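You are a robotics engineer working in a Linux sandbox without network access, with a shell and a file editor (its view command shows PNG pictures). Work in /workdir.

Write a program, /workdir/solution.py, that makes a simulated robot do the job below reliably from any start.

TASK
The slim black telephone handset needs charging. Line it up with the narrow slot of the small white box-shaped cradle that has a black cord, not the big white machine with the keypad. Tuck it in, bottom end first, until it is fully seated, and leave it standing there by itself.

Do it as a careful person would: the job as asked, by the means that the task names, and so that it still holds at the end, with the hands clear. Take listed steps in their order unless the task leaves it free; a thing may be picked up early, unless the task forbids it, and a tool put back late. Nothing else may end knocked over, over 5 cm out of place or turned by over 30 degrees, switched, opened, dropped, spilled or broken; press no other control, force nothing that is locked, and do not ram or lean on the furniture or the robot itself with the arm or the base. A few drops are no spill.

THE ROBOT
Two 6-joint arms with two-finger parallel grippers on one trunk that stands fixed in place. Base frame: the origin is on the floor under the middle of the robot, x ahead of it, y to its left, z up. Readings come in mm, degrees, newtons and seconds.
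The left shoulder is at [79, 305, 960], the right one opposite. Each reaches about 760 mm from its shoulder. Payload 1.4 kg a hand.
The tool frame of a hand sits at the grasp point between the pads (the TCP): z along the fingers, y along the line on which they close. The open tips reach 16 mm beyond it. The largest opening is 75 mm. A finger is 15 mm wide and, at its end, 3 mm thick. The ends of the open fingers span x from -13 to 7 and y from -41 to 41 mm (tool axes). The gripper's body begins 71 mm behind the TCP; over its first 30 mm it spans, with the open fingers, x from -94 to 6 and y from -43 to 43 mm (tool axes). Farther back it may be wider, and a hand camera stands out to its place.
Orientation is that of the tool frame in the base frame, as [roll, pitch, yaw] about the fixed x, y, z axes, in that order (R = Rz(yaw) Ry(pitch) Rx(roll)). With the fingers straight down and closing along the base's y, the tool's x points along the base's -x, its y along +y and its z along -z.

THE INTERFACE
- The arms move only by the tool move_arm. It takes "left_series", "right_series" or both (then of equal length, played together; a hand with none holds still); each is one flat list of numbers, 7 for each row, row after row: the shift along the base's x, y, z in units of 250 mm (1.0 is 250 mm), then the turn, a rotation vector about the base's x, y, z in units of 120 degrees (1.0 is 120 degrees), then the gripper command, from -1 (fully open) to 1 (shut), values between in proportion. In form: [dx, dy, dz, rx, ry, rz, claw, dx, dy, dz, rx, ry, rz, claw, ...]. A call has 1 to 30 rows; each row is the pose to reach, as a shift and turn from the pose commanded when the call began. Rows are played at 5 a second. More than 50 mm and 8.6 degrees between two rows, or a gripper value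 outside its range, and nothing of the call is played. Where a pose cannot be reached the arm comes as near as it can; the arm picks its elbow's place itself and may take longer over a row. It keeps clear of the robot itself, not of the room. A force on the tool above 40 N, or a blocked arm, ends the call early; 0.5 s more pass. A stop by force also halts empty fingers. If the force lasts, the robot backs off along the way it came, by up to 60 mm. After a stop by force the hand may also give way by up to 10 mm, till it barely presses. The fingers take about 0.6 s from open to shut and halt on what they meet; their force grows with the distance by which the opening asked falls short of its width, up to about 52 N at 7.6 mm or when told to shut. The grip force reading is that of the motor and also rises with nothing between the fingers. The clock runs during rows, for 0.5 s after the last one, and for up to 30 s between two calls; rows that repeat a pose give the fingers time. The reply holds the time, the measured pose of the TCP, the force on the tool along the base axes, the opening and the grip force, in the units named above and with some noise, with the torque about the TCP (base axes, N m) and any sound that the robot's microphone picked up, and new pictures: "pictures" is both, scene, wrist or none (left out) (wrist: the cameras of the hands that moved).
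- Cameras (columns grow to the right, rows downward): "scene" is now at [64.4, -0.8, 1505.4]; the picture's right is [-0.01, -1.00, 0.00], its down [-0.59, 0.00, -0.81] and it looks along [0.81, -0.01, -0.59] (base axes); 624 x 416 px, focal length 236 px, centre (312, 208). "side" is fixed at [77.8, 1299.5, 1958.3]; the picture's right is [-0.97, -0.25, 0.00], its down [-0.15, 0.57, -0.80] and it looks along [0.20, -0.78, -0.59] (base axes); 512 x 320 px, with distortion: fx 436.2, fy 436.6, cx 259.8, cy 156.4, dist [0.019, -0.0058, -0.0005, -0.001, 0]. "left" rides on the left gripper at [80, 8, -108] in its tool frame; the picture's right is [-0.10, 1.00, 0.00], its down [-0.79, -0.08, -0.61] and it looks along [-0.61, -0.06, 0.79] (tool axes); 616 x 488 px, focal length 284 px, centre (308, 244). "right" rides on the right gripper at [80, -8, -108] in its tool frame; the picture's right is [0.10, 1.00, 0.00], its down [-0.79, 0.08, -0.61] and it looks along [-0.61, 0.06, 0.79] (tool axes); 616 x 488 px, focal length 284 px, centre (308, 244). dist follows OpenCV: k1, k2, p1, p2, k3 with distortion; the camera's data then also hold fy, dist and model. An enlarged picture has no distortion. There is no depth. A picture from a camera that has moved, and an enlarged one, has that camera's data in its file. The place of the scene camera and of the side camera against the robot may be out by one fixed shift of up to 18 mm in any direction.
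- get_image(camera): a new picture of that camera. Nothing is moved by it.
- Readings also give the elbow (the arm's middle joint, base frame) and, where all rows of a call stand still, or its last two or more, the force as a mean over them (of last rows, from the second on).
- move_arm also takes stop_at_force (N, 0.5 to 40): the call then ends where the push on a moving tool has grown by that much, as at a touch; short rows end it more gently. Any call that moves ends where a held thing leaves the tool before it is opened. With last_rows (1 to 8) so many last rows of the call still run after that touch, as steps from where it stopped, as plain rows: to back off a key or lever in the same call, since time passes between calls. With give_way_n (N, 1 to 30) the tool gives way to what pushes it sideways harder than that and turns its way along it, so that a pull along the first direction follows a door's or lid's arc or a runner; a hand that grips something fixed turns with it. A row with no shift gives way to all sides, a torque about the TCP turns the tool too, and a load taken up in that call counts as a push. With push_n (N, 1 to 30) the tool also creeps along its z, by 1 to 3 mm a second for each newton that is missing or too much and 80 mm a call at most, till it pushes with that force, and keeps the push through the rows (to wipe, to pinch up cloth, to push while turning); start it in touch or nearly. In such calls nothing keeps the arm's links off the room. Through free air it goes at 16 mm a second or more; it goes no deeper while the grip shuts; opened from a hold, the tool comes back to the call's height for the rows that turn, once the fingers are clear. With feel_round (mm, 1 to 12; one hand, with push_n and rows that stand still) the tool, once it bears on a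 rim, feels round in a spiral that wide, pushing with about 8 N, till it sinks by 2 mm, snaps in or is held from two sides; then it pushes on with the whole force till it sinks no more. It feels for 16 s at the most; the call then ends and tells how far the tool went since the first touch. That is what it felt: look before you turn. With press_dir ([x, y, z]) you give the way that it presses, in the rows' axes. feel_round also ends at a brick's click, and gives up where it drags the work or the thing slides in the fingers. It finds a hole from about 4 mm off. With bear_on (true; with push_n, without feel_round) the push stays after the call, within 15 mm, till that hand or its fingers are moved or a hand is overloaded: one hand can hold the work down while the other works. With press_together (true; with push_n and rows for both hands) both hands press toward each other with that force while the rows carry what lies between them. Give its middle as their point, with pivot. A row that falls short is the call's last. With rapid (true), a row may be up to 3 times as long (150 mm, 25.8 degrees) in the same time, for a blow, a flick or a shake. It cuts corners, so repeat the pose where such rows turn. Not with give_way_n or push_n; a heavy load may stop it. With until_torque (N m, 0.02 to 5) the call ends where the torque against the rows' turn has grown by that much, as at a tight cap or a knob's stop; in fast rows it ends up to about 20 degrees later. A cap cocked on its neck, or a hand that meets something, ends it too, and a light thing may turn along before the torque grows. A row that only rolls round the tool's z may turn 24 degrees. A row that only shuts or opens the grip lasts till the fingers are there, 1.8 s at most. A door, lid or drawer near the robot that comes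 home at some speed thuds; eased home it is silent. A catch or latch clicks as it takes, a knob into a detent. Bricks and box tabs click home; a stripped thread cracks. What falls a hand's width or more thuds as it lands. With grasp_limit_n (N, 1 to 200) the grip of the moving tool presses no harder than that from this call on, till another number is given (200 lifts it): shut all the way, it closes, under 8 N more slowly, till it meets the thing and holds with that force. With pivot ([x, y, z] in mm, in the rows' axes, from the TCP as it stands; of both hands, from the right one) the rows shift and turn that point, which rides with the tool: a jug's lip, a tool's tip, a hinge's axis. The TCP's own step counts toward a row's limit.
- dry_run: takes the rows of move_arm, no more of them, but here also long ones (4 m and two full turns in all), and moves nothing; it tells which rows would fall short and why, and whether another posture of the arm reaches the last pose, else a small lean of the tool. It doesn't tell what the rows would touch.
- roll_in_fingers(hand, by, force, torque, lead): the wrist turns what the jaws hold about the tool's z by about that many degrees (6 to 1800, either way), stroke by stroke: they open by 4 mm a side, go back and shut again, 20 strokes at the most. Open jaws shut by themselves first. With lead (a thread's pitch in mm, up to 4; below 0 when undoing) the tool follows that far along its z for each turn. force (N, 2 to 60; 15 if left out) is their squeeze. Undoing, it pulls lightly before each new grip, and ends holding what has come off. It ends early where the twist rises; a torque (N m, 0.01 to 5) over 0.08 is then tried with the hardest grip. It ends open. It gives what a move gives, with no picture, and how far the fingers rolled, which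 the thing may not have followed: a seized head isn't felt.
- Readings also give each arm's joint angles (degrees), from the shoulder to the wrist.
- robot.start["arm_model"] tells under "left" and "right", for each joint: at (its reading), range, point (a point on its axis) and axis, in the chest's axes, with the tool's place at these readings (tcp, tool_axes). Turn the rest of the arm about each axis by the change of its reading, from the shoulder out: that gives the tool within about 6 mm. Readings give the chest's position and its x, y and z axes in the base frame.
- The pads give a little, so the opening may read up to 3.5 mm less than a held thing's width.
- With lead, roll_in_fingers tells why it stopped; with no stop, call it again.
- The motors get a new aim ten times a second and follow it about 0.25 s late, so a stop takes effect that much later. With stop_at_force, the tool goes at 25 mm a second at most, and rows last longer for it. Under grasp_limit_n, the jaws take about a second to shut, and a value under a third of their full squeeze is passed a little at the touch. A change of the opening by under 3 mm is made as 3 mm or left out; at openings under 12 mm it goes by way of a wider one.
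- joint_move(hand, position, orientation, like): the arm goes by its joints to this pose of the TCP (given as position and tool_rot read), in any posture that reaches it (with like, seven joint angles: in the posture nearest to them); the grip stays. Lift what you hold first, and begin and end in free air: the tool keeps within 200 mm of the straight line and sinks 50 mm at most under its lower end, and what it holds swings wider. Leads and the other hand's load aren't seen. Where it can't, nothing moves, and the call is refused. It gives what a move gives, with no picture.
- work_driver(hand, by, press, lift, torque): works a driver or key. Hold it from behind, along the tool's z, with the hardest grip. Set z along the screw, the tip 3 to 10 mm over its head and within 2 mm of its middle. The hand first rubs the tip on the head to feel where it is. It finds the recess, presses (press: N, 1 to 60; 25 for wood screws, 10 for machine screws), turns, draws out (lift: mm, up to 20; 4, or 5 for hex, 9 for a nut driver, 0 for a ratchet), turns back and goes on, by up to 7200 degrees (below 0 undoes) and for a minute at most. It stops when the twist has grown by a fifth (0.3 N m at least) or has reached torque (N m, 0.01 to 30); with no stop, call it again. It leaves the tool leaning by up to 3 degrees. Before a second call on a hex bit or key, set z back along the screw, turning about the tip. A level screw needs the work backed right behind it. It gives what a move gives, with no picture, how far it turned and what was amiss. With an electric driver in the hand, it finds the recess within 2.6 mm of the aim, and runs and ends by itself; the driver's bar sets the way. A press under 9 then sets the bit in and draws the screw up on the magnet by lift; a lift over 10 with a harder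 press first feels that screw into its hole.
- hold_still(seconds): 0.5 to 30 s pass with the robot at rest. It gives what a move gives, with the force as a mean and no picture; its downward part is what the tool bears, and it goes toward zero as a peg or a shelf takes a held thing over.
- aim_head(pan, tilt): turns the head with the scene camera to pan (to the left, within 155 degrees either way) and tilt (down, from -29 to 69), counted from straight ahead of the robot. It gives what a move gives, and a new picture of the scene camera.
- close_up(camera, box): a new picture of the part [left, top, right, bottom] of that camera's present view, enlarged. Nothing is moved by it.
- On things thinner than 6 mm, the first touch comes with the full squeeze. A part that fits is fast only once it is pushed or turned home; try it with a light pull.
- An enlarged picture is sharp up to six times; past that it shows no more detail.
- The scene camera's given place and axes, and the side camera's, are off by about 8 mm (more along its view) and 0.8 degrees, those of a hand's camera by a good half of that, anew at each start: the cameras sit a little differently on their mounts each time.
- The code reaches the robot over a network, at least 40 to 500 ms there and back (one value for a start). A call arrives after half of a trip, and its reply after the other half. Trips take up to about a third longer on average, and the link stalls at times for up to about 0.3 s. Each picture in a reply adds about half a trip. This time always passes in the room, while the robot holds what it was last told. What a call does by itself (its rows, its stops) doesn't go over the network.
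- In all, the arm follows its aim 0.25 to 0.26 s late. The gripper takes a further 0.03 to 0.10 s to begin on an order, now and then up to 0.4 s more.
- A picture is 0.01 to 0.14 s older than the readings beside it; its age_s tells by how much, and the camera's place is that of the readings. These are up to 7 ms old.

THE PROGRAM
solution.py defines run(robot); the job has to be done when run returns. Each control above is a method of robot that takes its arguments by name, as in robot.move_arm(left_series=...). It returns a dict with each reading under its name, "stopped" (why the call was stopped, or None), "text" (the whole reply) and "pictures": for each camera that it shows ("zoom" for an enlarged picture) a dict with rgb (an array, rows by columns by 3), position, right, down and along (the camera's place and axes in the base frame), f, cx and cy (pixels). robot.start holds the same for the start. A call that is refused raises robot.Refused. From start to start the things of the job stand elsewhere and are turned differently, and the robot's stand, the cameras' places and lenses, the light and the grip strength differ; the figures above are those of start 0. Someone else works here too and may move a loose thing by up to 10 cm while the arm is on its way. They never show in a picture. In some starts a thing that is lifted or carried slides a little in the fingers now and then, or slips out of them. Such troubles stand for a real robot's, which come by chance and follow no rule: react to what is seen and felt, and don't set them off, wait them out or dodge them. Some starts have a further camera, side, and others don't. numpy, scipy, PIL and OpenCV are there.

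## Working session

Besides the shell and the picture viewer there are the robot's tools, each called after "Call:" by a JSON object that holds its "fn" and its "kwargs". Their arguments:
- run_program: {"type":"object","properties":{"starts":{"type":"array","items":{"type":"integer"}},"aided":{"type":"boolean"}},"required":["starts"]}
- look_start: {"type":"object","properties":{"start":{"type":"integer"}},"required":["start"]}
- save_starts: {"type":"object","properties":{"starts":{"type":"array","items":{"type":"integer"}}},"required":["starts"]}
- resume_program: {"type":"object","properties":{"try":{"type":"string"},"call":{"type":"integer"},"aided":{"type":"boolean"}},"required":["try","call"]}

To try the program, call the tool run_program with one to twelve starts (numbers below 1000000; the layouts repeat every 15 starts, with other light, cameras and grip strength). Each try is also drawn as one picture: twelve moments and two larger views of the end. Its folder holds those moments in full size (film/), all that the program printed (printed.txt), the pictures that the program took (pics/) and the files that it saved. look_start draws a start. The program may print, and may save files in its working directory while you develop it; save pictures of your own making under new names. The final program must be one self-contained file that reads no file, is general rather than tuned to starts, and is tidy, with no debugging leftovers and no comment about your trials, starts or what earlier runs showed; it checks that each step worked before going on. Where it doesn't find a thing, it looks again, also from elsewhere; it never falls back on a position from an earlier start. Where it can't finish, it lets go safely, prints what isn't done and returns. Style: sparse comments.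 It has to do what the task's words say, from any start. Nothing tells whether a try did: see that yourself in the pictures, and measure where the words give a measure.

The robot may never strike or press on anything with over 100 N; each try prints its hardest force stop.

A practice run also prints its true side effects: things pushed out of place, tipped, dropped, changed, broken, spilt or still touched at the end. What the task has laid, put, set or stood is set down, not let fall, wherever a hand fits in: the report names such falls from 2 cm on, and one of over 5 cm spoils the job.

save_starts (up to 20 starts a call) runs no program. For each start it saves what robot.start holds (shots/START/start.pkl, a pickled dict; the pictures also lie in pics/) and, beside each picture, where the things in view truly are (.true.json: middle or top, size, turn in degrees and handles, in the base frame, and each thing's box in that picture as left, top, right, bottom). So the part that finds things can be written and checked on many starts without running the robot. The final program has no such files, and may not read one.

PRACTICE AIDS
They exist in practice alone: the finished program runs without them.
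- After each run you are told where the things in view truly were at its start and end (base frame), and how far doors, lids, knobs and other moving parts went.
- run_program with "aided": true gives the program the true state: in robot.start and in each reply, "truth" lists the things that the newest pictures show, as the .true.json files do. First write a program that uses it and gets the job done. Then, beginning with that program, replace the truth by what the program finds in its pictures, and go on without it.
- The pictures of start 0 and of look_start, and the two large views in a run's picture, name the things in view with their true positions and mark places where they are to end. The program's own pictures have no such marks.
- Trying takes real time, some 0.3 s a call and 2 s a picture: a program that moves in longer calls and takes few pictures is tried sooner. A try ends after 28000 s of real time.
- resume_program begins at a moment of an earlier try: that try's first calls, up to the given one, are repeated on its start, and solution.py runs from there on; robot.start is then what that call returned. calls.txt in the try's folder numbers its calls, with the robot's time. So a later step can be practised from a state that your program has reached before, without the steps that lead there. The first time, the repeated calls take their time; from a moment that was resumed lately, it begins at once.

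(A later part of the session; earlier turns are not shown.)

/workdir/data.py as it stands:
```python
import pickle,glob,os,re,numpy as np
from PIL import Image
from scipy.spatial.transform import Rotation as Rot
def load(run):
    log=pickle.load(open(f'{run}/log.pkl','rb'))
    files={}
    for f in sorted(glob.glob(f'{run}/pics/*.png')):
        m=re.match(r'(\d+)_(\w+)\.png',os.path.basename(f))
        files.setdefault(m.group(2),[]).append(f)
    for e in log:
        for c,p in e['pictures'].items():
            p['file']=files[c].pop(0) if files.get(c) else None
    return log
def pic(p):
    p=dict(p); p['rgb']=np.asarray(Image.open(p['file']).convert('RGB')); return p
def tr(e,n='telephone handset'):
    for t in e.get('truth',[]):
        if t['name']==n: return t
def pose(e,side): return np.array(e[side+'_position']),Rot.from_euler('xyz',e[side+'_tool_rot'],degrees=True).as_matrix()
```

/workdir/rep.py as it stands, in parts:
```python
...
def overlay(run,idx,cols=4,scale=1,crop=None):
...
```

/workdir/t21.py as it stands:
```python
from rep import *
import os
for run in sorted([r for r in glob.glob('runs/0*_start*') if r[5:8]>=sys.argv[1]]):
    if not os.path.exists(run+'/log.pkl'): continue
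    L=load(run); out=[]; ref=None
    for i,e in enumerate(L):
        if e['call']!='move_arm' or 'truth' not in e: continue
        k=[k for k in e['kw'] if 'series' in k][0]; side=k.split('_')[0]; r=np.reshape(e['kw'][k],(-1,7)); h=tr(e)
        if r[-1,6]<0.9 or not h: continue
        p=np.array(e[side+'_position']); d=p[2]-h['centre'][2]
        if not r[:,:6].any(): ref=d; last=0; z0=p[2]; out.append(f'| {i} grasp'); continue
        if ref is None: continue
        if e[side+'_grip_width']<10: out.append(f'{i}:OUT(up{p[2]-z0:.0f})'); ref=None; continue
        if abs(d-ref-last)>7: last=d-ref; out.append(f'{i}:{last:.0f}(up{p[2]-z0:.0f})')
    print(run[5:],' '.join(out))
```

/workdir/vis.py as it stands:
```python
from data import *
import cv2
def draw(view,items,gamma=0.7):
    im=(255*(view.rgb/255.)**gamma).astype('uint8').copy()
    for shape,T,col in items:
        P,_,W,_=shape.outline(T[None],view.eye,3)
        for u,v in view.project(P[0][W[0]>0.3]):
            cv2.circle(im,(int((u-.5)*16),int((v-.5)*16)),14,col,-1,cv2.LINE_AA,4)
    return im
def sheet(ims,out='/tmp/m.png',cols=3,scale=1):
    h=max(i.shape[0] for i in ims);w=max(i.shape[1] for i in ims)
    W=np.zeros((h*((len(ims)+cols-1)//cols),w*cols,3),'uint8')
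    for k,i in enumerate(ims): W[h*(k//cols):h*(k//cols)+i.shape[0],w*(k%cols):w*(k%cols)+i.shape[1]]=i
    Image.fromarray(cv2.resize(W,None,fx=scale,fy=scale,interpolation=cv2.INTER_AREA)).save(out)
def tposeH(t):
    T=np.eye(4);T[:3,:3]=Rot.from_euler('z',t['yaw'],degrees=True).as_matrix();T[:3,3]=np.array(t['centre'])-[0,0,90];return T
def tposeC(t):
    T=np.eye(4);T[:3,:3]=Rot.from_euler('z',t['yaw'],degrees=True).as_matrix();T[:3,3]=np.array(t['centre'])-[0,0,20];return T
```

Call:
{"fn": "run_program", "kwargs": {"starts": [302,311,56,71,67,103,51,306], "aided": true}}

```text
start 302: the program ran to its end; ended at 201 s after 105 calls; force stops 0; side effects: none; picture: runs/024_start302/film.png
truly, at the start (base frame, mm): telephone handset middle [621.0, 118.0, 1005.0], turned -22.0 degrees; phone cradle slot top [550.0, -60.0, 926.0], turned 90.0 degrees; amber tumbler middle [385.0, 330.0, 965.0], turned -2.0 degrees; trail mix pouch middle [480.0, 360.0, 1000.0], turned -35.0 degrees; tissue box middle [480.0, 550.0, 1005.0], turned -88.0 degrees; phone cradle middle [550.0, -60.0, 935.0], turned 0.0 degrees; phone cradle cord middle [655.0, -134.0, 839.0]; phone cradle plug middle [650.0, -112.0, 800.0], turned 0.0 degrees; candy dish cover middle [390.0, 150.0, 945.0], turned -2.0 degrees; dog treat bag middle [630.0, -240.0, 615.0], turned -20.0 degrees; cork coaster middle [385.0, 830.0, 919.0], turned 9.0 degrees; recipe box lid middle [509.0, 790.0, 984.0], turned to -0.0 degrees (shut 0.0, open 105.0); glasses case lid middle [650.0, 320.0, 952.0], turned to -0.0 degrees (shut 0.0, open 105.0); recipe box middle [510.0, 790.0, 943.0], turned -90.0 degrees; glasses case middle [650.0, 320.0, 926.0], turned -80.0 degrees
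truly, at the end (base frame, mm): telephone handset middle [553.0, -62.0, 1017.0], turned 0.0 degrees; phone cradle slot top [550.0, -60.0, 926.0], turned 90.0 degrees; trail mix pouch middle [480.0, 360.0, 1000.0], turned -35.0 degrees; amber tumbler middle [385.0, 330.0, 965.0], turned -2.0 degrees; tissue box middle [480.0, 550.0, 1005.0], turned -88.0 degrees; candy dish cover middle [390.0, 150.0, 945.0], turned -2.0 degrees; glasses case lid middle [650.0, 320.0, 952.0], turned to -0.0 degrees (shut 0.0, open 105.0); glasses case middle [650.0, 320.0, 926.0], turned -80.0 degrees; stud finder middle [690.0, 520.0, 1000.0], turned -60.0 degrees
truly, parts that move: recipe box lid turns from 0 (shut) to 105 (open) degrees: -0 at the start, -0 to -0 on the way, -0 at the end; glasses case lid turns from 0 (shut) to 105 (open) degrees: -0 at the start, -0 to -0 on the way, -0 at the end; blind vane turns from -15 (shut) to 60 (open) degrees: 0 at the start, 0 to 0 on the way, 0 at the end; blind vane turns from -15 (shut) to 60 (open) degrees: 0 at the start, 0 to 0 on the way, 0 at the end; blind vane turns from -15 (shut) to 60 (open) degrees: 0 at the start, 0 to 0 on the way, 0 at the end; blind vane turns from -15 (shut) to 60 (open) degrees: 0 at the start, 0 to 0 on the way, 0 at the end
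Setback: the handset slid down in the fingers.
The handset stands in its cradle.

start 311: the program ran to its end; ended at 193 s after 110 calls; force stops 0; side effects: none; picture: runs/024_start311/film.png
truly, at the start (base frame, mm): telephone handset middle [593.0, 154.0, 1005.0], turned 135.0 degrees; phone cradle slot top [550.0, -110.0, 926.0], turned 90.0 degrees; phone cradle middle [550.0, -110.0, 935.0], turned 0.0 degrees; amber tumbler middle [385.0, 280.0, 965.0], turned -2.0 degrees; tissue box middle [480.0, 500.0, 1005.0], turned -88.0 degrees; phone cradle cord middle [655.0, -184.0, 839.0]; trail mix pouch middle [480.0, 310.0, 1000.0], turned -35.0 degrees; dog treat bag middle [630.0, -290.0, 615.0], turned -20.0 degrees; cork coaster middle [385.0, 780.0, 919.0], turned 9.0 degrees; recipe box lid middle [509.0, 740.0, 984.0], turned to -0.0 degrees (shut 0.0, open 105.0); recipe box middle [510.0, 740.0, 943.0], turned -90.0 degrees; candy dish cover middle [390.0, 100.0, 945.0], turned -2.0 degrees
truly, at the end (base frame, mm): telephone handset middle [555.0, -111.0, 1017.0], turned 179.0 degrees; phone cradle slot top [551.0, -110.0, 926.0], turned 89.0 degrees; trail mix pouch middle [480.0, 310.0, 1000.0], turned -35.0 degrees; amber tumbler middle [385.0, 280.0, 965.0], turned -2.0 degrees; tissue box middle [480.0, 500.0, 1005.0], turned -88.0 degrees; candy dish cover middle [390.0, 100.0, 945.0], turned -2.0 degrees; glasses case lid middle [650.0, 270.0, 952.0], turned to -0.0 degrees (shut 0.0, open 105.0); stud finder middle [690.0, 470.0, 1000.0], turned -60.0 degrees; glasses case middle [650.0, 270.0, 926.0], turned -80.0 degrees; phone cradle middle [551.0, -110.0, 935.0], turned -1.0 degrees
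truly, parts that move: recipe box lid turns from 0 (shut) to 105 (open) degrees: -0 at the start, -0 to -0 on the way, -0 at the end; card index box lid turns from 0 (shut) to 105 (open) degrees: -0 at the start, -0 to -0 on the way, -0 at the end; glasses case lid turns from 0 (shut) to 105 (open) degrees: -0 at the start, -0 to -0 on the way, -0 at the end
The handset stands in its cradle.

start 56: the program ran to its end; ended at 270 s after 145 calls; force stops 0; side effects: none; picture: runs/024_start56/film.png
truly, at the start (base frame, mm): telephone handset middle [593.0, 154.0, 1005.0], turned 135.0 degrees; phone cradle slot top [550.0, -110.0, 926.0], turned 90.0 degrees; phone cradle middle [550.0, -110.0, 935.0], turned 0.0 degrees; amber tumbler middle [385.0, 280.0, 965.0], turned -2.0 degrees; tissue box middle [480.0, 500.0, 1005.0], turned -88.0 degrees; phone cradle cord middle [655.0, -184.0, 839.0]; trail mix pouch middle [480.0, 310.0, 1000.0], turned -35.0 degrees; phone cradle plug middle [650.0, -162.0, 800.0], turned 0.0 degrees; dog treat bag middle [630.0, -290.0, 615.0], turned -20.0 degrees; cork coaster middle [385.0, 780.0, 919.0], turned 9.0 degrees; recipe box lid middle [509.0, 740.0, 984.0], turned to -0.0 degrees (shut 0.0, open 105.0); recipe box middle [510.0, 740.0, 943.0], turned -90.0 degrees; candy dish cover middle [390.0, 100.0, 945.0], turned -2.0 degrees
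truly, at the end (base frame, mm): telephone handset middle [555.0, -112.0, 1017.0], turned 0.0 degrees; phone cradle slot top [551.0, -110.0, 926.0], turned 90.0 degrees; trail mix pouch middle [480.0, 310.0, 1000.0], turned -35.0 degrees; amber tumbler middle [385.0, 280.0, 965.0], turned -2.0 degrees; tissue box middle [480.0, 500.0, 1005.0], turned -88.0 degrees; candy dish cover middle [390.0, 100.0, 945.0], turned -2.0 degrees; glasses case lid middle [650.0, 270.0, 952.0], turned to -0.0 degrees (shut 0.0, open 105.0); stud finder middle [690.0, 470.0, 1000.0], turned -60.0 degrees; glasses case middle [650.0, 270.0, 926.0], turned -80.0 degrees; phone cradle middle [551.0, -110.0, 935.0], turned 0.0 degrees
truly, parts that move: recipe box lid turns from 0 (shut) to 105 (open) degrees: -0 at the start, -0 to -0 on the way, -0 at the end; card index box lid turns from 0 (shut) to 105 (open) degrees: -0 at the start, -0 to -0 on the way, -0 at the end; glasses case lid turns from 0 (shut) to 105 (open) degrees: -0 at the start, -0 to -0 on the way, -0 at the end
Setback: the handset slid down in the fingers.
The handset stands in its cradle.

start 71: the program ran to its end; ended at 192 s after 109 calls; force stops 0; side effects: none; picture: runs/024_start71/film.png
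truly, at the start (base frame, mm): telephone handset middle [593.0, 154.0, 1005.0], turned 135.0 degrees; phone cradle slot top [550.0, -110.0, 926.0], turned 90.0 degrees; phone cradle middle [550.0, -110.0, 935.0], turned 0.0 degrees; amber tumbler middle [385.0, 280.0, 965.0], turned -2.0 degrees; tissue box middle [480.0, 500.0, 1005.0], turned -88.0 degrees; phone cradle cord middle [655.0, -184.0, 839.0]; trail mix pouch middle [480.0, 310.0, 1000.0], turned -35.0 degrees; dog treat bag middle [630.0, -290.0, 615.0], turned -20.0 degrees; cork coaster middle [385.0, 780.0, 919.0], turned 9.0 degrees; recipe box lid middle [509.0, 740.0, 984.0], turned to -0.0 degrees (shut 0.0, open 105.0); recipe box middle [510.0, 740.0, 943.0], turned -90.0 degrees; candy dish cover middle [390.0, 100.0, 945.0], turned -2.0 degrees
truly, at the end (base frame, mm): telephone handset middle [554.0, -111.0, 1017.0], turned 179.0 degrees; phone cradle slot top [550.0, -110.0, 926.0], turned 90.0 degrees; trail mix pouch middle [480.0, 310.0, 1000.0], turned -35.0 degrees; amber tumbler middle [385.0, 280.0, 965.0], turned -2.0 degrees; tissue box middle [480.0, 500.0, 1005.0], turned -88.0 degrees; candy dish cover middle [390.0, 100.0, 945.0], turned -2.0 degrees; glasses case lid middle [650.0, 270.0, 952.0], turned to -0.0 degrees (shut 0.0, open 105.0); stud finder middle [690.0, 470.0, 1000.0], turned -60.0 degrees; glasses case middle [650.0, 270.0, 926.0], turned -80.0 degrees; phone cradle middle [550.0, -110.0, 935.0], turned 0.0 degrees
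truly, parts that move: recipe box lid turns from 0 (shut) to 105 (open) degrees: -0 at the start, -0 to -0 on the way, -0 at the end; card index box lid turns from 0 (shut) to 105 (open) degrees: -0 at the start, -0 to -0 on the way, -0 at the end; glasses case lid turns from 0 (shut) to 105 (open) degrees: -0 at the start, -0 to -0 on the way, -0 at the end; blind vane turns from -15 (shut) to 60 (open) degrees: 0 at the start, 0 to 0 on the way, 0 at the end
The handset stands in its cradle.

start 67: the program ran to its end; ended at 130 s after 70 calls; force stops 0; side effects: none; picture: runs/024_start67/film.png
truly, at the start (base frame, mm): telephone handset middle [534.0, 158.0, 1005.0], turned 81.0 degrees; phone cradle slot top [550.0, -110.0, 926.0], turned 90.0 degrees; amber tumbler middle [385.0, 280.0, 965.0], turned -2.0 degrees; phone cradle middle [550.0, -110.0, 935.0], turned 0.0 degrees; tissue box middle [480.0, 500.0, 1005.0], turned -88.0 degrees; trail mix pouch middle [480.0, 310.0, 1000.0], turned -35.0 degrees; phone cradle cord middle [655.0, -184.0, 839.0]; phone cradle plug middle [650.0, -162.0, 800.0], turned 0.0 degrees; dog treat bag middle [630.0, -290.0, 615.0], turned -20.0 degrees; cork coaster middle [385.0, 780.0, 919.0], turned 9.0 degrees; recipe box lid middle [509.0, 740.0, 984.0], turned to -0.0 degrees (shut 0.0, open 105.0); candy dish cover middle [390.0, 100.0, 945.0], turned -2.0 degrees; recipe box middle [510.0, 740.0, 943.0], turned -90.0 degrees
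truly, at the end (base frame, mm): telephone handset middle [553.0, -109.0, 1017.0], turned 3.0 degrees; phone cradle slot top [550.0, -110.0, 926.0], turned 90.0 degrees; trail mix pouch middle [480.0, 310.0, 1000.0], turned -35.0 degrees; amber tumbler middle [385.0, 280.0, 965.0], turned -2.0 degrees; tissue box middle [480.0, 500.0, 1005.0], turned -88.0 degrees; candy dish cover middle [390.0, 100.0, 945.0], turned -2.0 degrees; glasses case lid middle [650.0, 270.0, 952.0], turned to -0.0 degrees (shut 0.0, open 105.0); stud finder middle [690.0, 470.0, 1000.0], turned -60.0 degrees; glasses case middle [650.0, 270.0, 926.0], turned -80.0 degrees; phone cradle middle [550.0, -110.0, 935.0], turned 0.0 degrees
truly, parts that move: recipe box lid turns from 0 (shut) to 105 (open) degrees: -0 at the start, -0 to -0 on the way, -0 at the end; card index box lid turns from 0 (shut) to 105 (open) degrees: -0 at the start, -0 to -0 on the way, -0 at the end; glasses case lid turns from 0 (shut) to 105 (open) degrees: -0 at the start, -0 to -0 on the way, -0 at the end
The handset stands in its cradle.

start 103: the program ran to its end; ended at 180 s after 110 calls; force stops 0; side effects: none; picture: runs/024_start103/film.png
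truly, at the start (base frame, mm): telephone handset middle [582.0, 76.0, 1005.0], turned -137.0 degrees; phone cradle slot top [550.0, -160.0, 926.0], turned 90.0 degrees; phone cradle middle [550.0, -160.0, 935.0], turned 0.0 degrees; tissue box middle [480.0, 450.0, 1005.0], turned -88.0 degrees; phone cradle cord middle [655.0, -234.0, 839.0]; phone cradle plug middle [650.0, -212.0, 800.0], turned 0.0 degrees; amber tumbler middle [385.0, 230.0, 965.0], turned -2.0 degrees; trail mix pouch middle [480.0, 260.0, 1000.0], turned -35.0 degrees; cork coaster middle [385.0, 730.0, 919.0], turned 9.0 degrees; candy dish cover middle [390.0, 50.0, 945.0], turned -2.0 degrees; recipe box lid middle [509.0, 690.0, 984.0], turned to -0.0 degrees (shut 0.0, open 105.0); dog treat bag middle [630.0, -340.0, 615.0], turned -20.0 degrees; recipe box middle [510.0, 690.0, 943.0], turned -90.0 degrees
truly, at the end (base frame, mm): telephone handset middle [554.0, -161.0, 1017.0], turned 180.0 degrees; phone cradle slot top [550.0, -160.0, 926.0], turned 90.0 degrees; trail mix pouch middle [480.0, 260.0, 1000.0], turned -35.0 degrees; tissue box middle [480.0, 450.0, 1005.0], turned -88.0 degrees; amber tumbler middle [385.0, 230.0, 965.0], turned -2.0 degrees; stud finder middle [690.0, 420.0, 1000.0], turned -60.0 degrees; phone cradle middle [550.0, -160.0, 935.0], turned 0.0 degrees; recipe box lid middle [509.0, 690.0, 984.0], turned to -0.0 degrees (shut 0.0, open 105.0); candy dish cover middle [390.0, 50.0, 945.0], turned -2.0 degrees; glasses case lid middle [650.0, 220.0, 952.0], turned to -0.0 degrees (shut 0.0, open 105.0); card index box lid middle [660.0, 650.0, 1062.0], turned to -0.0 degrees (shut 0.0, open 105.0); recipe box middle [510.0, 690.0, 943.0], turned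 -90.0 degrees
truly, parts that move: recipe box lid turns from 0 (shut) to 105 (open) degrees: -0 at the start, -0 to -0 on the way, -0 at the end; card index box lid turns from 0 (shut) to 105 (open) degrees: -0 at the start, -0 to -0 on the way, -0 at the end; glasses case lid turns from 0 (shut) to 105 (open) degrees: -0 at the start, -0 to -0 on the way, -0 at the end; blind vane turns from -15 (shut) to 60 (open) degrees: 0 at the start, 0 to 0 on the way, 0 at the end
Setback: the handset slid down in the fingers.
The handset stands in its cradle.

start 51: the program ran to its end; ended at 113 s after 67 calls; force stops 0; side effects: none; picture: runs/024_start51/film.png
truly, at the start (base frame, mm): telephone handset middle [547.0, -15.0, 1005.0], turned 40.0 degrees; phone cradle slot top [550.0, -160.0, 926.0], turned 90.0 degrees; phone cradle middle [550.0, -160.0, 935.0], turned 0.0 degrees; tissue box middle [480.0, 450.0, 1005.0], turned -88.0 degrees; phone cradle cord middle [655.0, -234.0, 839.0]; phone cradle plug middle [650.0, -212.0, 800.0], turned 0.0 degrees; amber tumbler middle [385.0, 230.0, 965.0], turned -2.0 degrees; trail mix pouch middle [480.0, 260.0, 1000.0], turned -35.0 degrees; cork coaster middle [385.0, 730.0, 919.0], turned 9.0 degrees; candy dish cover middle [390.0, 50.0, 945.0], turned -2.0 degrees; recipe box lid middle [509.0, 690.0, 984.0], turned to -0.0 degrees (shut 0.0, open 105.0); dog treat bag middle [630.0, -340.0, 615.0], turned -20.0 degrees; recipe box middle [510.0, 690.0, 943.0], turned -90.0 degrees
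truly, at the end (base frame, mm): telephone handset middle [554.0, -161.0, 1017.0], turned 1.0 degrees; phone cradle slot top [550.0, -160.0, 926.0], turned 90.0 degrees; trail mix pouch middle [480.0, 260.0, 1000.0], turned -35.0 degrees; tissue box middle [480.0, 450.0, 1005.0], turned -88.0 degrees; amber tumbler middle [385.0, 230.0, 965.0], turned -2.0 degrees; phone cradle middle [550.0, -160.0, 935.0], turned 0.0 degrees; stud finder middle [690.0, 420.0, 1000.0], turned -60.0 degrees; recipe box lid middle [509.0, 690.0, 984.0], turned to -0.0 degrees (shut 0.0, open 105.0); candy dish cover middle [390.0, 50.0, 945.0], turned -2.0 degrees; glasses case lid middle [650.0, 220.0, 952.0], turned to -0.0 degrees (shut 0.0, open 105.0); recipe box middle [510.0, 690.0, 943.0], turned -90.0 degrees; card index box lid middle [660.0, 650.0, 1062.0], turned to -0.0 degrees (shut 0.0, open 105.0); glasses case middle [650.0, 220.0, 926.0], turned -80.0 degrees
truly, parts that move: recipe box lid turns from 0 (shut) to 105 (open) degrees: -0 at the start, -0 to -0 on the way, -0 at the end; card index box lid turns from 0 (shut) to 105 (open) degrees: -0 at the start, -0 to -0 on the way, -0 at the end; glasses case lid turns from 0 (shut) to 105 (open) degrees: -0 at the start, -0 to -0 on the way, -0 at the end; blind vane turns from -15 (shut) to 60 (open) degrees: 0 at the start, 0 to 0 on the way, 0 at the end
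The handset stands in its cradle.

start 306: the program ran to its end; ended at 250 s after 140 calls; force stops 0; side effects: none; picture: runs/024_start306/film.png
truly, at the start (base frame, mm): telephone handset middle [547.0, -15.0, 1005.0], turned 40.0 degrees; phone cradle slot top [550.0, -160.0, 926.0], turned 90.0 degrees; phone cradle middle [550.0, -160.0, 935.0], turned 0.0 degrees; tissue box middle [480.0, 450.0, 1005.0], turned -88.0 degrees; phone cradle cord middle [655.0, -234.0, 839.0]; phone cradle plug middle [650.0, -212.0, 800.0], turned 0.0 degrees; amber tumbler middle [385.0, 230.0, 965.0], turned -2.0 degrees; trail mix pouch middle [480.0, 260.0, 1000.0], turned -35.0 degrees; cork coaster middle [385.0, 730.0, 919.0], turned 9.0 degrees; candy dish cover middle [390.0, 50.0, 945.0], turned -2.0 degrees; dog treat bag middle [630.0, -340.0, 615.0], turned -20.0 degrees; recipe box lid middle [509.0, 690.0, 984.0], turned to -0.0 degrees (shut 0.0, open 105.0); recipe box middle [510.0, 690.0, 943.0], turned -90.0 degrees
truly, at the end (base frame, mm): telephone handset middle [553.0, -161.0, 1017.0], turned -1.0 degrees; phone cradle slot top [550.0, -160.0, 926.0], turned 90.0 degrees; trail mix pouch middle [480.0, 260.0, 1000.0], turned -35.0 degrees; tissue box middle [480.0, 450.0, 1005.0], turned -88.0 degrees; amber tumbler middle [385.0, 230.0, 965.0], turned -2.0 degrees; phone cradle middle [550.0, -160.0, 935.0], turned 0.0 degrees; stud finder middle [690.0, 420.0, 1000.0], turned -60.0 degrees; recipe box lid middle [509.0, 690.0, 984.0], turned to -0.0 degrees (shut 0.0, open 105.0); candy dish cover middle [390.0, 50.0, 945.0], turned -2.0 degrees; glasses case lid middle [650.0, 220.0, 952.0], turned to -0.0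 degrees (shut 0.0, open 105.0); recipe box middle [510.0, 690.0, 943.0], turned -90.0 degrees; card index box lid middle [660.0, 650.0, 1062.0], turned to -0.0 degrees (shut 0.0, open 105.0); glasses case middle [650.0, 220.0, 926.0], turned -80.0 degrees
truly, parts that move: recipe box lid turns from 0 (shut) to 105 (open) degrees: -0 at the start, -0 to -0 on the way, -0 at the end; card index box lid turns from 0 (shut) to 105 (open) degrees: -0 at the start, -0 to -0 on the way, -0 at the end; glasses case lid turns from 0 (shut) to 105 (open) degrees: -0 at the start, -0 to -0 on the way, -0 at the end; blind vane turns from -15 (shut) to 60 (open) degrees: 0 at the start, 0 to 0 on the way, 0 at the end
Setback: the fingers didn't get a proper hold.
Setback: the handset slid down in the fingers.
The handset stands in its cradle.
```

```bash
cd /workdir && python3 t21.py 024 | cut -c1-170; python3 rep.py runs/024_start306 n 0 70 | cut -c1-200 | head -24; python3 - <<'E'
from rep import *
import glob
L=load('runs/024_start306')
N=pickle.load(open('runs/024_start306/notes.pkl','rb'))
i=[n[0] for n in N if n[1]=='setback'][0]
for k in range(i-6,i+3):
    e=L[k]; print(k,e['call'],e.get('right_grip_width'),e.get('right_grasp_force'),e.get('right_position'),e.get('right_tool_rot'),e.get('stopped'),tr(e) and (tr(e)['centre'],tr(e)['yaw'],tr(e)['tilt']))
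overlay('runs/024_start306',[n[0] for n in N if n[1]=='refit' and n[0]<i][-4:],cols=4,scale=.62)
for r in sorted(glob.glob('runs/024_*')):
    L=load(r); N=pickle.load(open(r+'/notes.pkl','rb'))
    print(r[5:],[n[2][0] for n in N if n[1]=='stations'],[n[3][0] for n in N if n[1]=='stations'],' '.join('(%.0f,%.0f,%.0f|%.2f %.2f)'%(*n[2][:3,3],*n[4]) for n in N if n[1]=='measure'))
E
```

```text
024_start103 | 24 grasp 25:12(up12) 26:30(up30) | 65 grasp 67:9(up28)
024_start302 | 24 grasp 26:42(up44) | 62 grasp
024_start306 | 27 grasp | 56 grasp 58:39(up40) | 96 grasp
024_start311 | 25 grasp | 69 grasp
024_start51 | 25 grasp
024_start56 | 25 grasp 30:9(up90) | 64 grasp 65:29(up29) | 102 grasp
024_start67 | 29 grasp
024_start71 | 26 grasp | 68 grasp
9 locate scene True <539.9 -17.8 898.1 y39 t0.3,0.6> 0.92 1.00 
10 locate scene False <534.2 -163.7 908.8 y-1 t0.2,-0.6> 0.91 0.97 
14 survey <531.2 -17.6 915.0 y39 t0.0,0.0> <534.2 -163.7 915.0 y-1 t0.0,0.0>  TRUE H[547.0, -15.0, 1005.0] y40.0 C[550.0, -160.0, 935.0] y0.0
14 plan 1 <534.2 -163.7 927.0 y-1 t0.0,0.0> 90.00 [ 0.7  0.6 -0.3] 0 0.00 1.00 0.00 14.45 
17 refit <564.3 13.8 947.0 y38 t2.9,-3.3> 0.99 0.95  TRUE H[547.0, -15.0, 1005.0] y40.0
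19 refit <568.9 31.9 951.1 y-138 t-4.3,3.0> 0.97 0.99  TRUE H[547.0, -15.0, 1005.0] y40.0
21 refit <548.6 11.7 917.8 y38 t1.0,0.4> 0.94 0.88  TRUE H[556.0, -8.0, 1007.0] y40.0
24 refit <549.0 4.9 905.2 y-146 t3.5,-3.5> 0.95 0.82  TRUE H[548.0, -14.0, 1005.0] y40.0
26 refit <551.5 6.8 923.6 y32 t3.4,-2.1> 0.90 0.85  TRUE H[548.0, -17.0, 1005.0] y41.0
28 setback the fingers didn't get a proper hold 
37 locate scene True <536.8 -19.4 900.7 y44 t-0.1,1.2> 0.91 0.99 
38 locate scene False <534.2 -163.7 908.7 y-1 t0.2,-0.6> 0.92 0.97 
42 survey <530.3 -19.2 915.0 y44 t0.0,0.0> <534.2 -163.7 915.0 y-1 t0.0,0.0>  TRUE H[547.0, -16.0, 1005.0] y44.0 C[550.0, -160.0, 935.0] y0.0
42 plan 1 <534.2 -163.7 927.0 y-1 t0.0,0.0> 90.00 [ 0.7  0.7 -0.3] 0 0.00 1.00 0.00 14.45 
45 refit <561.2 11.3 945.4 y43 t3.2,-3.7> 1.00 0.99  TRUE H[547.0, -16.0, 1005.0] y44.0
48 refit <561.3 22.9 945.0 y41 t4.2,-3.8> 0.93 0.98  TRUE H[547.0, -16.0, 1005.0] y44.0
50 refit <544.9 5.2 920.1 y44 t2.2,-2.2> 1.00 0.88  TRUE H[547.0, -16.0, 1005.0] y44.0
52 refit <543.2 0.4 895.7 y47 t0.0,-0.7> 0.99 0.93  TRUE H[547.0, -16.0, 1005.0] y44.0
55 refit <540.7 0.5 927.9 y-135 t-0.3,-0.5> 0.87 0.88  TRUE H[550.0, -13.0, 1006.0] y44.0
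60 hold <537.1 5.4 948.5 y45 t-0.0,0.5> 0.87 0.91 23.82  TRUE H[542.0, -11.0, 1046.0] y43.0
60 setback the handset slid down in the fingers 
end clock 249.6
22 move_arm 75.0 0.1 [550.1, 11.1, 1001.9] [-179.9, 71.5, -140.7] None ([549.0, -14.0, 1006.0], 40.0, 1)
23 move_arm 75.0 0.1 [549.7, 10.5, 1005.3] [-179.7, 71.8, -140.5] None ([548.0, -14.0, 1005.0], 40.0, 1)
24 get_image None None None None None ([548.0, -14.0, 1005.0], 40.0, 1)
25 move_arm 75.0 0.0 [542.8, -0.0, 996.3] [179.6, 71.7, -141.2] None ([548.0, -17.0, 1005.0], 41.0, 1)
26 get_image None None None None None ([548.0, -17.0, 1005.0], 41.0, 1)
27 move_arm 59.5 15.9 [542.5, -0.1, 996.4] [179.6, 71.7, -140.8] None ([551.0, -20.0, 1006.0], 43.0, 4)
28 move_arm 74.5 0.3 [542.5, -0.3, 996.4] [179.3, 71.7, -141.0] None ([548.0, -17.0, 1005.0], 44.0, 1)
29 move_arm 74.5 0.1 [542.5, -0.3, 996.4] [179.3, 71.7, -141.1] None ([548.0, -17.0, 1005.0], 44.0, 1)
30 move_arm 74.5 0.1 [503.8, -34.1, 1046.0] [179.2, 72.4, -141.8] None ([547.0, -16.0, 1005.0], 44.0, 0)
024_start103 [np.float64(110.0)] [np.float64(150.0)] (3,16,98|1.00 0.97) (0,2,62|0.99 0.93) (-4,0,14|0.97 0.85)
024_start302 [np.float64(115.0)] [np.float64(155.0)] (26,9,107|0.91 0.92) (4,-0,72|0.91 0.91) (2,-3,12|0.98 0.97)
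024_start306 [np.float64(100.0)] [np.float64(145.0)] (-15,-10,107|0.88 0.88) (1,-5,61|0.90 0.77) (3,-0,12|1.00 1.00)
024_start311 [np.float64(105.0)] [np.float64(150.0)] (24,-23,88|1.00 1.00) (0,0,61|1.00 0.91) (-3,1,14|0.94 0.88)
024_start51 [np.float64(105.0)] [np.float64(150.0)] (-4,-5,84|1.00 1.00) (-1,-1,62|1.00 0.95) (3,-0,11|0.99 0.99)
024_start56 [np.float64(105.0)] [np.float64(150.0)] (-20,3,94|1.00 1.00) (1,0,61|1.00 0.96) (3,-1,11|0.99 0.97)
024_start67 [np.float64(110.0)] [np.float64(155.0)] (-7,-9,82|1.00 1.00) (-2,-1,62|1.00 0.96) (2,1,10|0.99 0.98)
024_start71 [np.float64(110.0)] [np.float64(155.0)] (9,-17,93|1.00 1.00) (1,-1,63|1.00 0.98) (-3,1,13|0.94 0.95)
```

View /tmp/m.png

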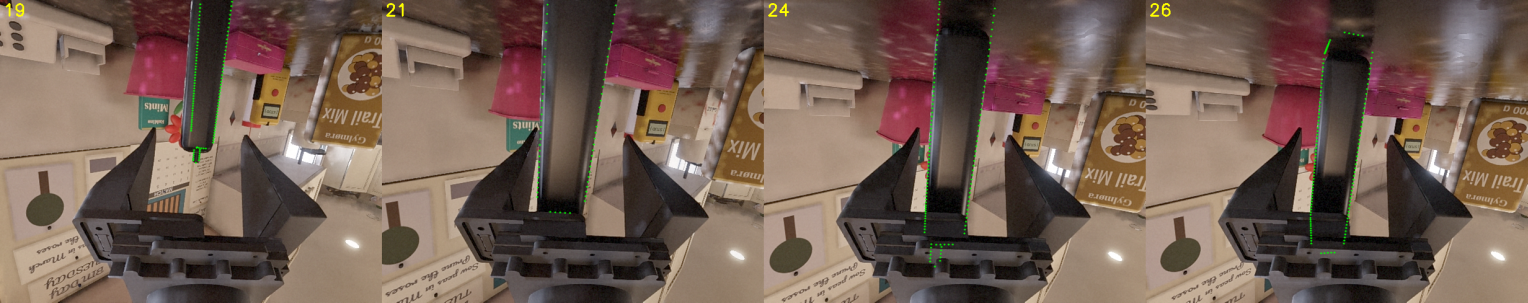

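```bash
cd /workdir && wc -l src/*.py && cat src/f_job.py
```

```text
  122 src/a_geom.py
   50 src/b_kin.py
  230 src/c_vision.py
  124 src/d_arm.py
   63 src/e_eyes.py
  109 src/e_space.py
  370 src/f_job.py
 1068 total


class Job:
    def __init__(self, robot):
        self.robot, self.state = robot, dict(robot.start)
        self.arms = [Arm(self, side) for side in ("left", "right")]
        self.cameras = {name: Camera(robot, name) for name in ("scene", "left", "right")}
        self.head = self.cameras["scene"]
        self.handset = self.cradle = self.space = None
        self.hand = self.helper = self.grip = None
        self.stations, self.skew, self.regrips, self.engaged = [], 0, 0, False

    def park(self):
        for arm in self.arms:
            arm.park()

    def aim_head(self, pan):
        self.head.view = View(self.robot.aim_head(pan=pan, tilt=44)["pictures"]["scene"])

    def lookouts(self):
        """Cameras aimed at the counter: first that of the head, then those of the hands."""
        for pan in (-3, -20):
            self.aim_head(pan)
            yield self.head
        for arm in self.arms[::-1]:
            arm.travel(pose(pointing(-15 * arm.sign, 70), (400, 190 * arm.sign, 1190)))
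            self.cameras[arm.side].look()
            yield self.cameras[arm.side]
            arm.park()

    def search(self, camera):
        """The handset and the cradle as this camera sees them, each None if it isn't found."""
        views = [camera.zoom(np.array([590, y, 980.0]), 215) for y in (-130, 190)]
        cells = cells_about((600, 30), 420, [-8])
        cells = cells[abs(cells[:, 0] - 600) <= 240]
        hands = [(PALM, arm.pose, 2) if arm.side == camera.name else (HAND, arm.pose, 15) for arm in self.arms]
        handset = camera.locate(HANDSET, views, STANDING, cells, hands)
        blockers = hands + ([] if handset is None else [(HANDSET, handset, 2)])
        cradle = camera.locate(CRADLE, views, CRADLE_TURNS, cells, blockers)
        if handset is None and cradle is not None:
            handset = camera.locate(HANDSET, views, STANDING, cells, blockers + [(CRADLE_HULL, cradle, 0)])
        return handset, cradle

    def survey(self):
        """Find the handset, the cradle and the free space on the counter."""
        self.park()
        known = None
        for camera in self.lookouts():
            handset, cradle = self.search(camera)
            if cradle is not None and known is None:
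                known = level(cradle)
            if cradle is not None and handset is not None:
                break
        else:
            raise Setback(f"the {'cradle' if known is None else 'handset'} isn't in sight")
        handset = camera.grounded(handset, cradle[2, 3])
        if camera is not self.head:
            handset = alike(known, cradle) @ inv(cradle) @ handset
        handset = level(handset)
        self.park()
        views = []
        for pan in (-3, 38):
            self.aim_head(pan)
            views.append(self.head.zoom(np.array([560, 90, 960.0]), 330))
        points = relief(*views, known[2, 3], [(HANDSET, handset, 15)])
        note('relief', points.astype('float16'))
        self.handset, self.cradle = (shifted(T, (COUNTER - known[2, 3]) * UP) for T in (handset, known))
        self.space = Space(np.r_[points, apply(self.cradle, CRADLE_TOP)])
        note('survey', self.handset, self.cradle)

    def plan(self):
        """Choose an arm and a grip; return the place to put the handset first, or None for the cradle."""
        arm, self.grip, self.skew, place, direct = Planner(self.arms, self.space).plan(self.handset, self.cradle)
        self.hand, self.helper = self.arms[arm], self.arms[1 - arm]
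        if direct:
            self.cradle = alike(self.cradle, place)
        return None if direct else place

    def grasp_pose(self, back=0.0):
        return before(self.handset @ yawed(self.skew) @ self.grip, back)

    def refit(self, surveyed):
        """Tell by the hand's own camera where the hand will meet the handset."""
        view, palm = self.cameras[self.hand.side].look(), [(PALM, self.hand.pose, 2)]
        guesses = [self.handset] + [shifted(surveyed, z * UP) for z in (-15, 0, 15)]
        T = HANDSET.fit([view], [T @ yawed(angle) for T in guesses for angle in (0, 180)], (12, 12, 3, 5),
                        (3, 1.5, 0.8), palm, self.grip_point, 3000)
        note('refit', T, HANDSET.support(view, T, palm), HANDSET.tint(view, T, palm))
        if HANDSET.trust(view, T, palm) < SURE:
            raise Setback("the handset isn't where it was")
        self.handset = shifted(self.handset, at(T, self.grip_point) - at(self.handset, self.grip_point))

    def pick_up(self):
        hand, surveyed = self.hand, self.handset
        hand.travel(self.grasp_pose(140))
        self.engaged = True
        self.refit(surveyed)
        for back in (70, 15, 0, 0):
            hand.settle(self.grasp_pose(back), 4, tries=3)
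            self.refit(surveyed)
            miss = (inv(hand.pose) @ self.grasp_pose())[:3, 3]
            if (abs(miss) < (8, 4, 8)).all():
                break
        hand.set_claw(SHUT)
        width = 28 if abs(self.grip[1, 1]) > 0.5 else 50
        if abs(hand.reading("grip_width") - width - 1) > 7:
            hand.set_claw(OPEN)
            raise Setback("the fingers didn't get a proper hold")
        self.handset = level(self.held(), self.grip_point)
        self.cradle[2, 3] = self.handset[2, 3]
        limit = min(self.grip_point[2] + 20 + 10 * self.regrips, 145)
        self.lift()
        if self.grip_point[2] > limit:
            self.regrips += 1
            raise Setback("the handset slid down in the fingers")

    def lift(self):
        """Raise the handset's foot well over the cradle's rim, righting it as the arm sags under the weight."""
        upright = level(self.held(), self.grip_point)
        height = (upright - self.cradle)[2, 3]
        if height < LIFT - 20:
            for share in (0.3, 0.4, 1):
                self.hand.move(shifted(upright, share * (LIFT - height) * UP) @ self.grip, 50)
            self.check_hold()

    def check_hold(self):
        view, palm, held = self.cameras[self.hand.side].look(), [(PALM, self.hand.pose, 2)], self.held()
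        starts = [shifted(held, -slide * held[:3, 2]) @ yawed(angle) for slide in (0, 15, 30, 45) for angle in (0, 180)]
        T = HANDSET.fit([view], starts, (4, 6, 2, 2), (3, 1.5, 0.8), palm, self.grip_point, 1500)
        slide = (held - T)[:3, 3] @ held[:3, 2]
        note('hold', T, HANDSET.support(view, T, palm), HANDSET.tint(view, T, palm), slide)
        if HANDSET.trust(view, T, palm) > SURE and slide > 8:
            self.grip = shifted(self.grip, slide * UP)

    @property
    def grip_point(self):
        return self.grip[:3, 3]

    def held(self):
        return self.hand.pose @ inv(self.grip)

    def over_slot(self, height):
        """The tool's pose with the handset upright and its foot that high over the cradle's base."""
        return shifted(self.cradle, height * UP) @ self.grip

    def choose_stations(self):
        """Two poses from which the free hand's camera sees the slot, clear of the working arm."""
        arm, target = self.helper, at(self.cradle, RIM * UP)
        options = np.array(list(itertools.product(range(90, 166, 5), (21, 25, 30), (420, 490, 560),
                                                  (-32, -16, 0, 16, 32))), float)
        side, rise, distance, swing = options.T
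        sights = np.array([pointing(arm.sign * a, -b)[:, 2] for a, b in zip(side, rise)])
        R = np.array([pointing(a, b) for a, b in zip(arm.sign * side + 180 + swing, rise + 15)])
        tools = pose(R, target + distance[:, None] * sights - R @ LENS)
        room = arm.room(tools)
        top = self.over_slot(LIFT)
        working = self.hand.skeleton(np.array([top, self.over_slot(FLOOR), backed(top, 70)])).reshape(-1, 4)[:, :3]
        usable = (room > 2) & (tools[:, 2, 3] > CLEAR)
        for i in np.flatnonzero(usable):
            usable[i] = (gap(working, target, at(tools[i], LENS)).min() > 45
                         and norm(arm.skeleton(tools[i, None])[0, :, None, :3] - working, axis=-1).min() > 200)
        if not usable.any():
            raise Setback("the free hand can't get a view of the cradle")
        edge_on = np.maximum(abs(sights @ self.cradle[:3, 0]) / norm(sights[:, :2], axis=1) - 0.92, 0)
        ease = 0.4 * np.minimum(room, 20) - 0.02 * distance - 0.1 * abs(swing) - 200 * edge_on
        ease[~usable] = -np.inf
        first = np.argmax(ease - 0.8 * side)
        apart = abs(side - side[first])
        second = np.argmax(ease + np.minimum(apart, 45))
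        self.stations = [Station(tools[first]), Station(tools[second])]
        note('stations', options[first], options[second], room[first], room[second], apart[second])

    def go_to_station(self):
        self.helper.rise()
        self.helper.move(self.stations[0].tool, 130, wait=2)
        self.cameras[self.helper.side].look()

    def handset_now(self):
        return self.held() if self.hand.holding else self.handset

    def find_cradle(self):
        camera = self.cameras[self.helper.side]
        views, cells = [camera.zoom(at(self.cradle, RIM * UP), 210)], cells_about(self.cradle[:3, 3], 120)
        for stances in (turned_like(self.cradle, (-7, 0, 7)), CRADLE_TURNS):
            T = camera.locate(CRADLE, views, stances, cells, [(HAND, self.hand.pose, 0)])
            if T is not None:
                self.stations[0].cradle = alike(T, self.cradle)
                return
        raise Setback("the cradle isn't where it was")

    def cradle_view(self):
        """A close view from the present station, with its camera placed in the cradle's own frame."""
        camera, station = self.cameras[self.helper.side], self.stations[0]
        for search in (station.cradle is None, True):
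            if search:
                self.find_cradle()
            T = station.cradle
            frame = T @ inv(self.cradle)
            blockers = [(HAND, frame @ self.hand.pose, 5), (HANDSET, frame @ self.handset_now(), 4)]
            view = camera.zoom(at(T, 102 * UP), 122)
            T = CRADLE.fit([view], [T, T], (6, 3, 1.5, 2), (1.6, 0.8, 0.5), blockers, first=500)
            note('cradle_view', camera.name, T, CRADLE.support(view, T, blockers))
            if CRADLE.support(view, T, blockers) > (SURE if search else 0.88):
                station.cradle, view.T = T, inv(T) @ view.T
                return view
        raise Setback("the cradle can't be made out")

    def fit_handset(self, views, guess, spread, blurs):
        """The handset's pose near the guess, in the cradle's frame, and how well each view bears it out."""
        blockers = [(CRADLE_HULL if guess[2, 3] < RIM - 5 else CRADLE, np.eye(4), 0),
                    (HAND, guess @ inv(self.handset_now()) @ self.hand.pose, 3)]
        T = HANDSET.fit(views, [guess, guess @ yawed(180)], spread, blurs, blockers, first=3000)
        return alike(T, guess), [HANDSET.support(view, T, blockers) for view in views]

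    def measure(self):
        """The handset's pose in the cradle's frame, from two sides."""
        views = [self.cradle_view()]
        self.stations.reverse()
        self.go_to_station()
        views.append(self.cradle_view())
        guess, close = inv(self.cradle) @ self.handset_now(), ((5, 5, 3, 2.5), (3, 1.5, 0.7))
        T, support = self.fit_handset(views, guess, *close)
        for cradle in (self.cradle, *(station.cradle for station in self.stations)):
            if min(support) > 0.85:
                break
            start = pose(guess[:3, :3], at(inv(cradle), self.handset_now()[:3, 3]))
            rough, _ = self.fit_handset(views, start, (18, 18, 2, 1.5), (5, 2.5, 1.5))
            T, support = max((T, support), self.fit_handset(views, rough, *close), key=lambda item: sum(item[1]))
        note('measure', T, guess, support)
        if np.mean(support) < 0.7:
            raise Setback("the handset can't be made out over the cradle")
        return T

    def track(self):
        """Measure, and correct the hold and the cradle's place so that they agree with it."""
        T = self.measure()
        tool = self.hand.pose
        self.cradle[:3, 3] += tool[:3, 3] - at(self.cradle @ T, self.grip_point)
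        self.grip = inv(self.cradle @ T) @ tool
        return T

    def convey(self, place):
        """Bring the handset over the place, passing over whatever stands in the way."""
        self.lift()
        goal = shifted(place, LIFT * UP) @ self.grip
        way = shifted(between(self.hand.pose, goal, np.linspace(0, 1, 9)), (COUNTER - self.cradle[2, 3]) * UP)
        for height in (0, 50, 100, 150):
            tools = shifted(way, height * UP)
            handset = np.insert(apply(tools @ inv(self.grip), SPINE), 3, 25, axis=2)
            clear = self.space.clearance(np.concatenate([self.hand.skeleton(tools), handset], 1))
            if clear.min() >= min(10, clear[0], clear[-1]):
                break
        note('convey', height, clear)
        if height:
            self.hand.move(shifted(self.hand.pose, height * UP))
            self.hand.move(shifted(goal, height * UP), 80)
        self.hand.settle(goal, 8, 80, tries=2)
        self.check_hold()

    def carry(self):
        """Bring the handset over the cradle, following the cradle if it has been moved."""
        for _ in range(3):
            self.helper.park()
            self.convey(self.cradle)
            self.choose_stations()
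            self.go_to_station()
            self.find_cradle()
            seen = self.stations[0].cradle
            shift, twist = offsets(self.cradle, seen)
            if norm(shift[:2]) < 50 and abs(twist[2]) < 10:
                self.track()
                return
            self.cradle = shifted(level(seen), -shift[2] * UP)
        raise Setback("the handset didn't get over the cradle")

    def line_up(self):
        for leeway in (1, 1, 1, 1.2, 1.4, 1.6):
            self.hand.settle(self.over_slot(RIM + 22), 3, 40, tries=2)
            T = self.track()
            turned = rotvec(T[:3, :3])
            if max(norm(T[:2, 3]) / 5, norm(turned[:2]) / 2.5, abs(turned[2]) / 4) < leeway:
                return
        raise Setback("the handset can't be lined up with the slot")

    def seat(self):
        for _ in range(5):
            self.line_up()
            self.hand.lower(self.over_slot(FLOOR - 12))
            note('depth', inv(self.cradle) @ self.held())
            if (self.held() - self.cradle)[2, 3] < FLOOR + 7:
                return
            T = self.track()
            if T[2, 3] < FLOOR + 9 and tilt(T) < 3.5:
                return
            self.hand.move(shifted(self.hand.pose, (RIM + 30 - T[2, 3]) * UP), 40)
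        raise Setback("the handset doesn't go into the slot")

    def set_down(self, place):
        place = shifted(place, (self.cradle - place)[2, 3] * UP)
        if norm((self.held() - place)[:2, 3]) > 20 or (self.held()[:3, 0] @ place[:3, 0]) < 0.98:
            self.convey(place)
        self.hand.settle(shifted(place, 35 * UP) @ self.grip, 5, 40, tries=2)
        self.hand.lower(shifted(place, -70 * UP) @ self.grip)
        self.release()

    def release(self):
        self.handset = self.held()
        self.hand.set_claw(OPEN)
        self.withdraw()

    def withdraw(self):
        self.hand.move(before(self.hand.pose, 70), 50)
        self.hand.move(shifted(before(self.hand.pose, 40), 40 * UP))
        self.engaged = False

    def seated(self):
        T = self.measure()
        return abs(T[2, 3] - FLOOR) < 5 and norm(T[:2, 3]) < 10 and tilt(T) < 6

    def already_seated(self):
        if norm((self.handset - self.cradle)[:2, 3]) > 35:
            return False
        self.handset = shifted(self.cradle, FLOOR * UP)
        self.choose_stations()
        self.go_to_station()
        seated = self.seated()
        self.helper.park()
        return seated

    def attempt(self):
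        """One round from a fresh look; true if the handset stands seated at its end."""
        self.survey()
        halfway = self.plan()
        if halfway is None and self.already_seated():
            return True
        self.pick_up()
        if halfway is not None:
            self.set_down(halfway)
            return False
        self.carry()
        self.seat()
        self.release()
        return self.seated()

    def let_go(self):
        """Put the handset back where it was taken from, if it is still held, and get the hand clear."""
        if self.engaged and self.hand.holding:
            self.helper.park()
            self.set_down(self.handset)
        elif self.engaged:
            self.release()


def run(robot):
    job, done = Job(robot), False
    for _ in range(ROUNDS):
        try:
            job.let_go()
            done = done or job.attempt()
            if done:
                job.park()
                break
        except (Setback, robot.Refused) as setback:
            print(f"Setback: {setback}.")
            note('setback', str(setback))
    else:
        with contextlib.suppress(Setback, robot.Refused):
            job.let_go()
            job.park()
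    print("The handset stands in its cradle." if done else "Not done: the handset isn't seated in its cradle.")
```

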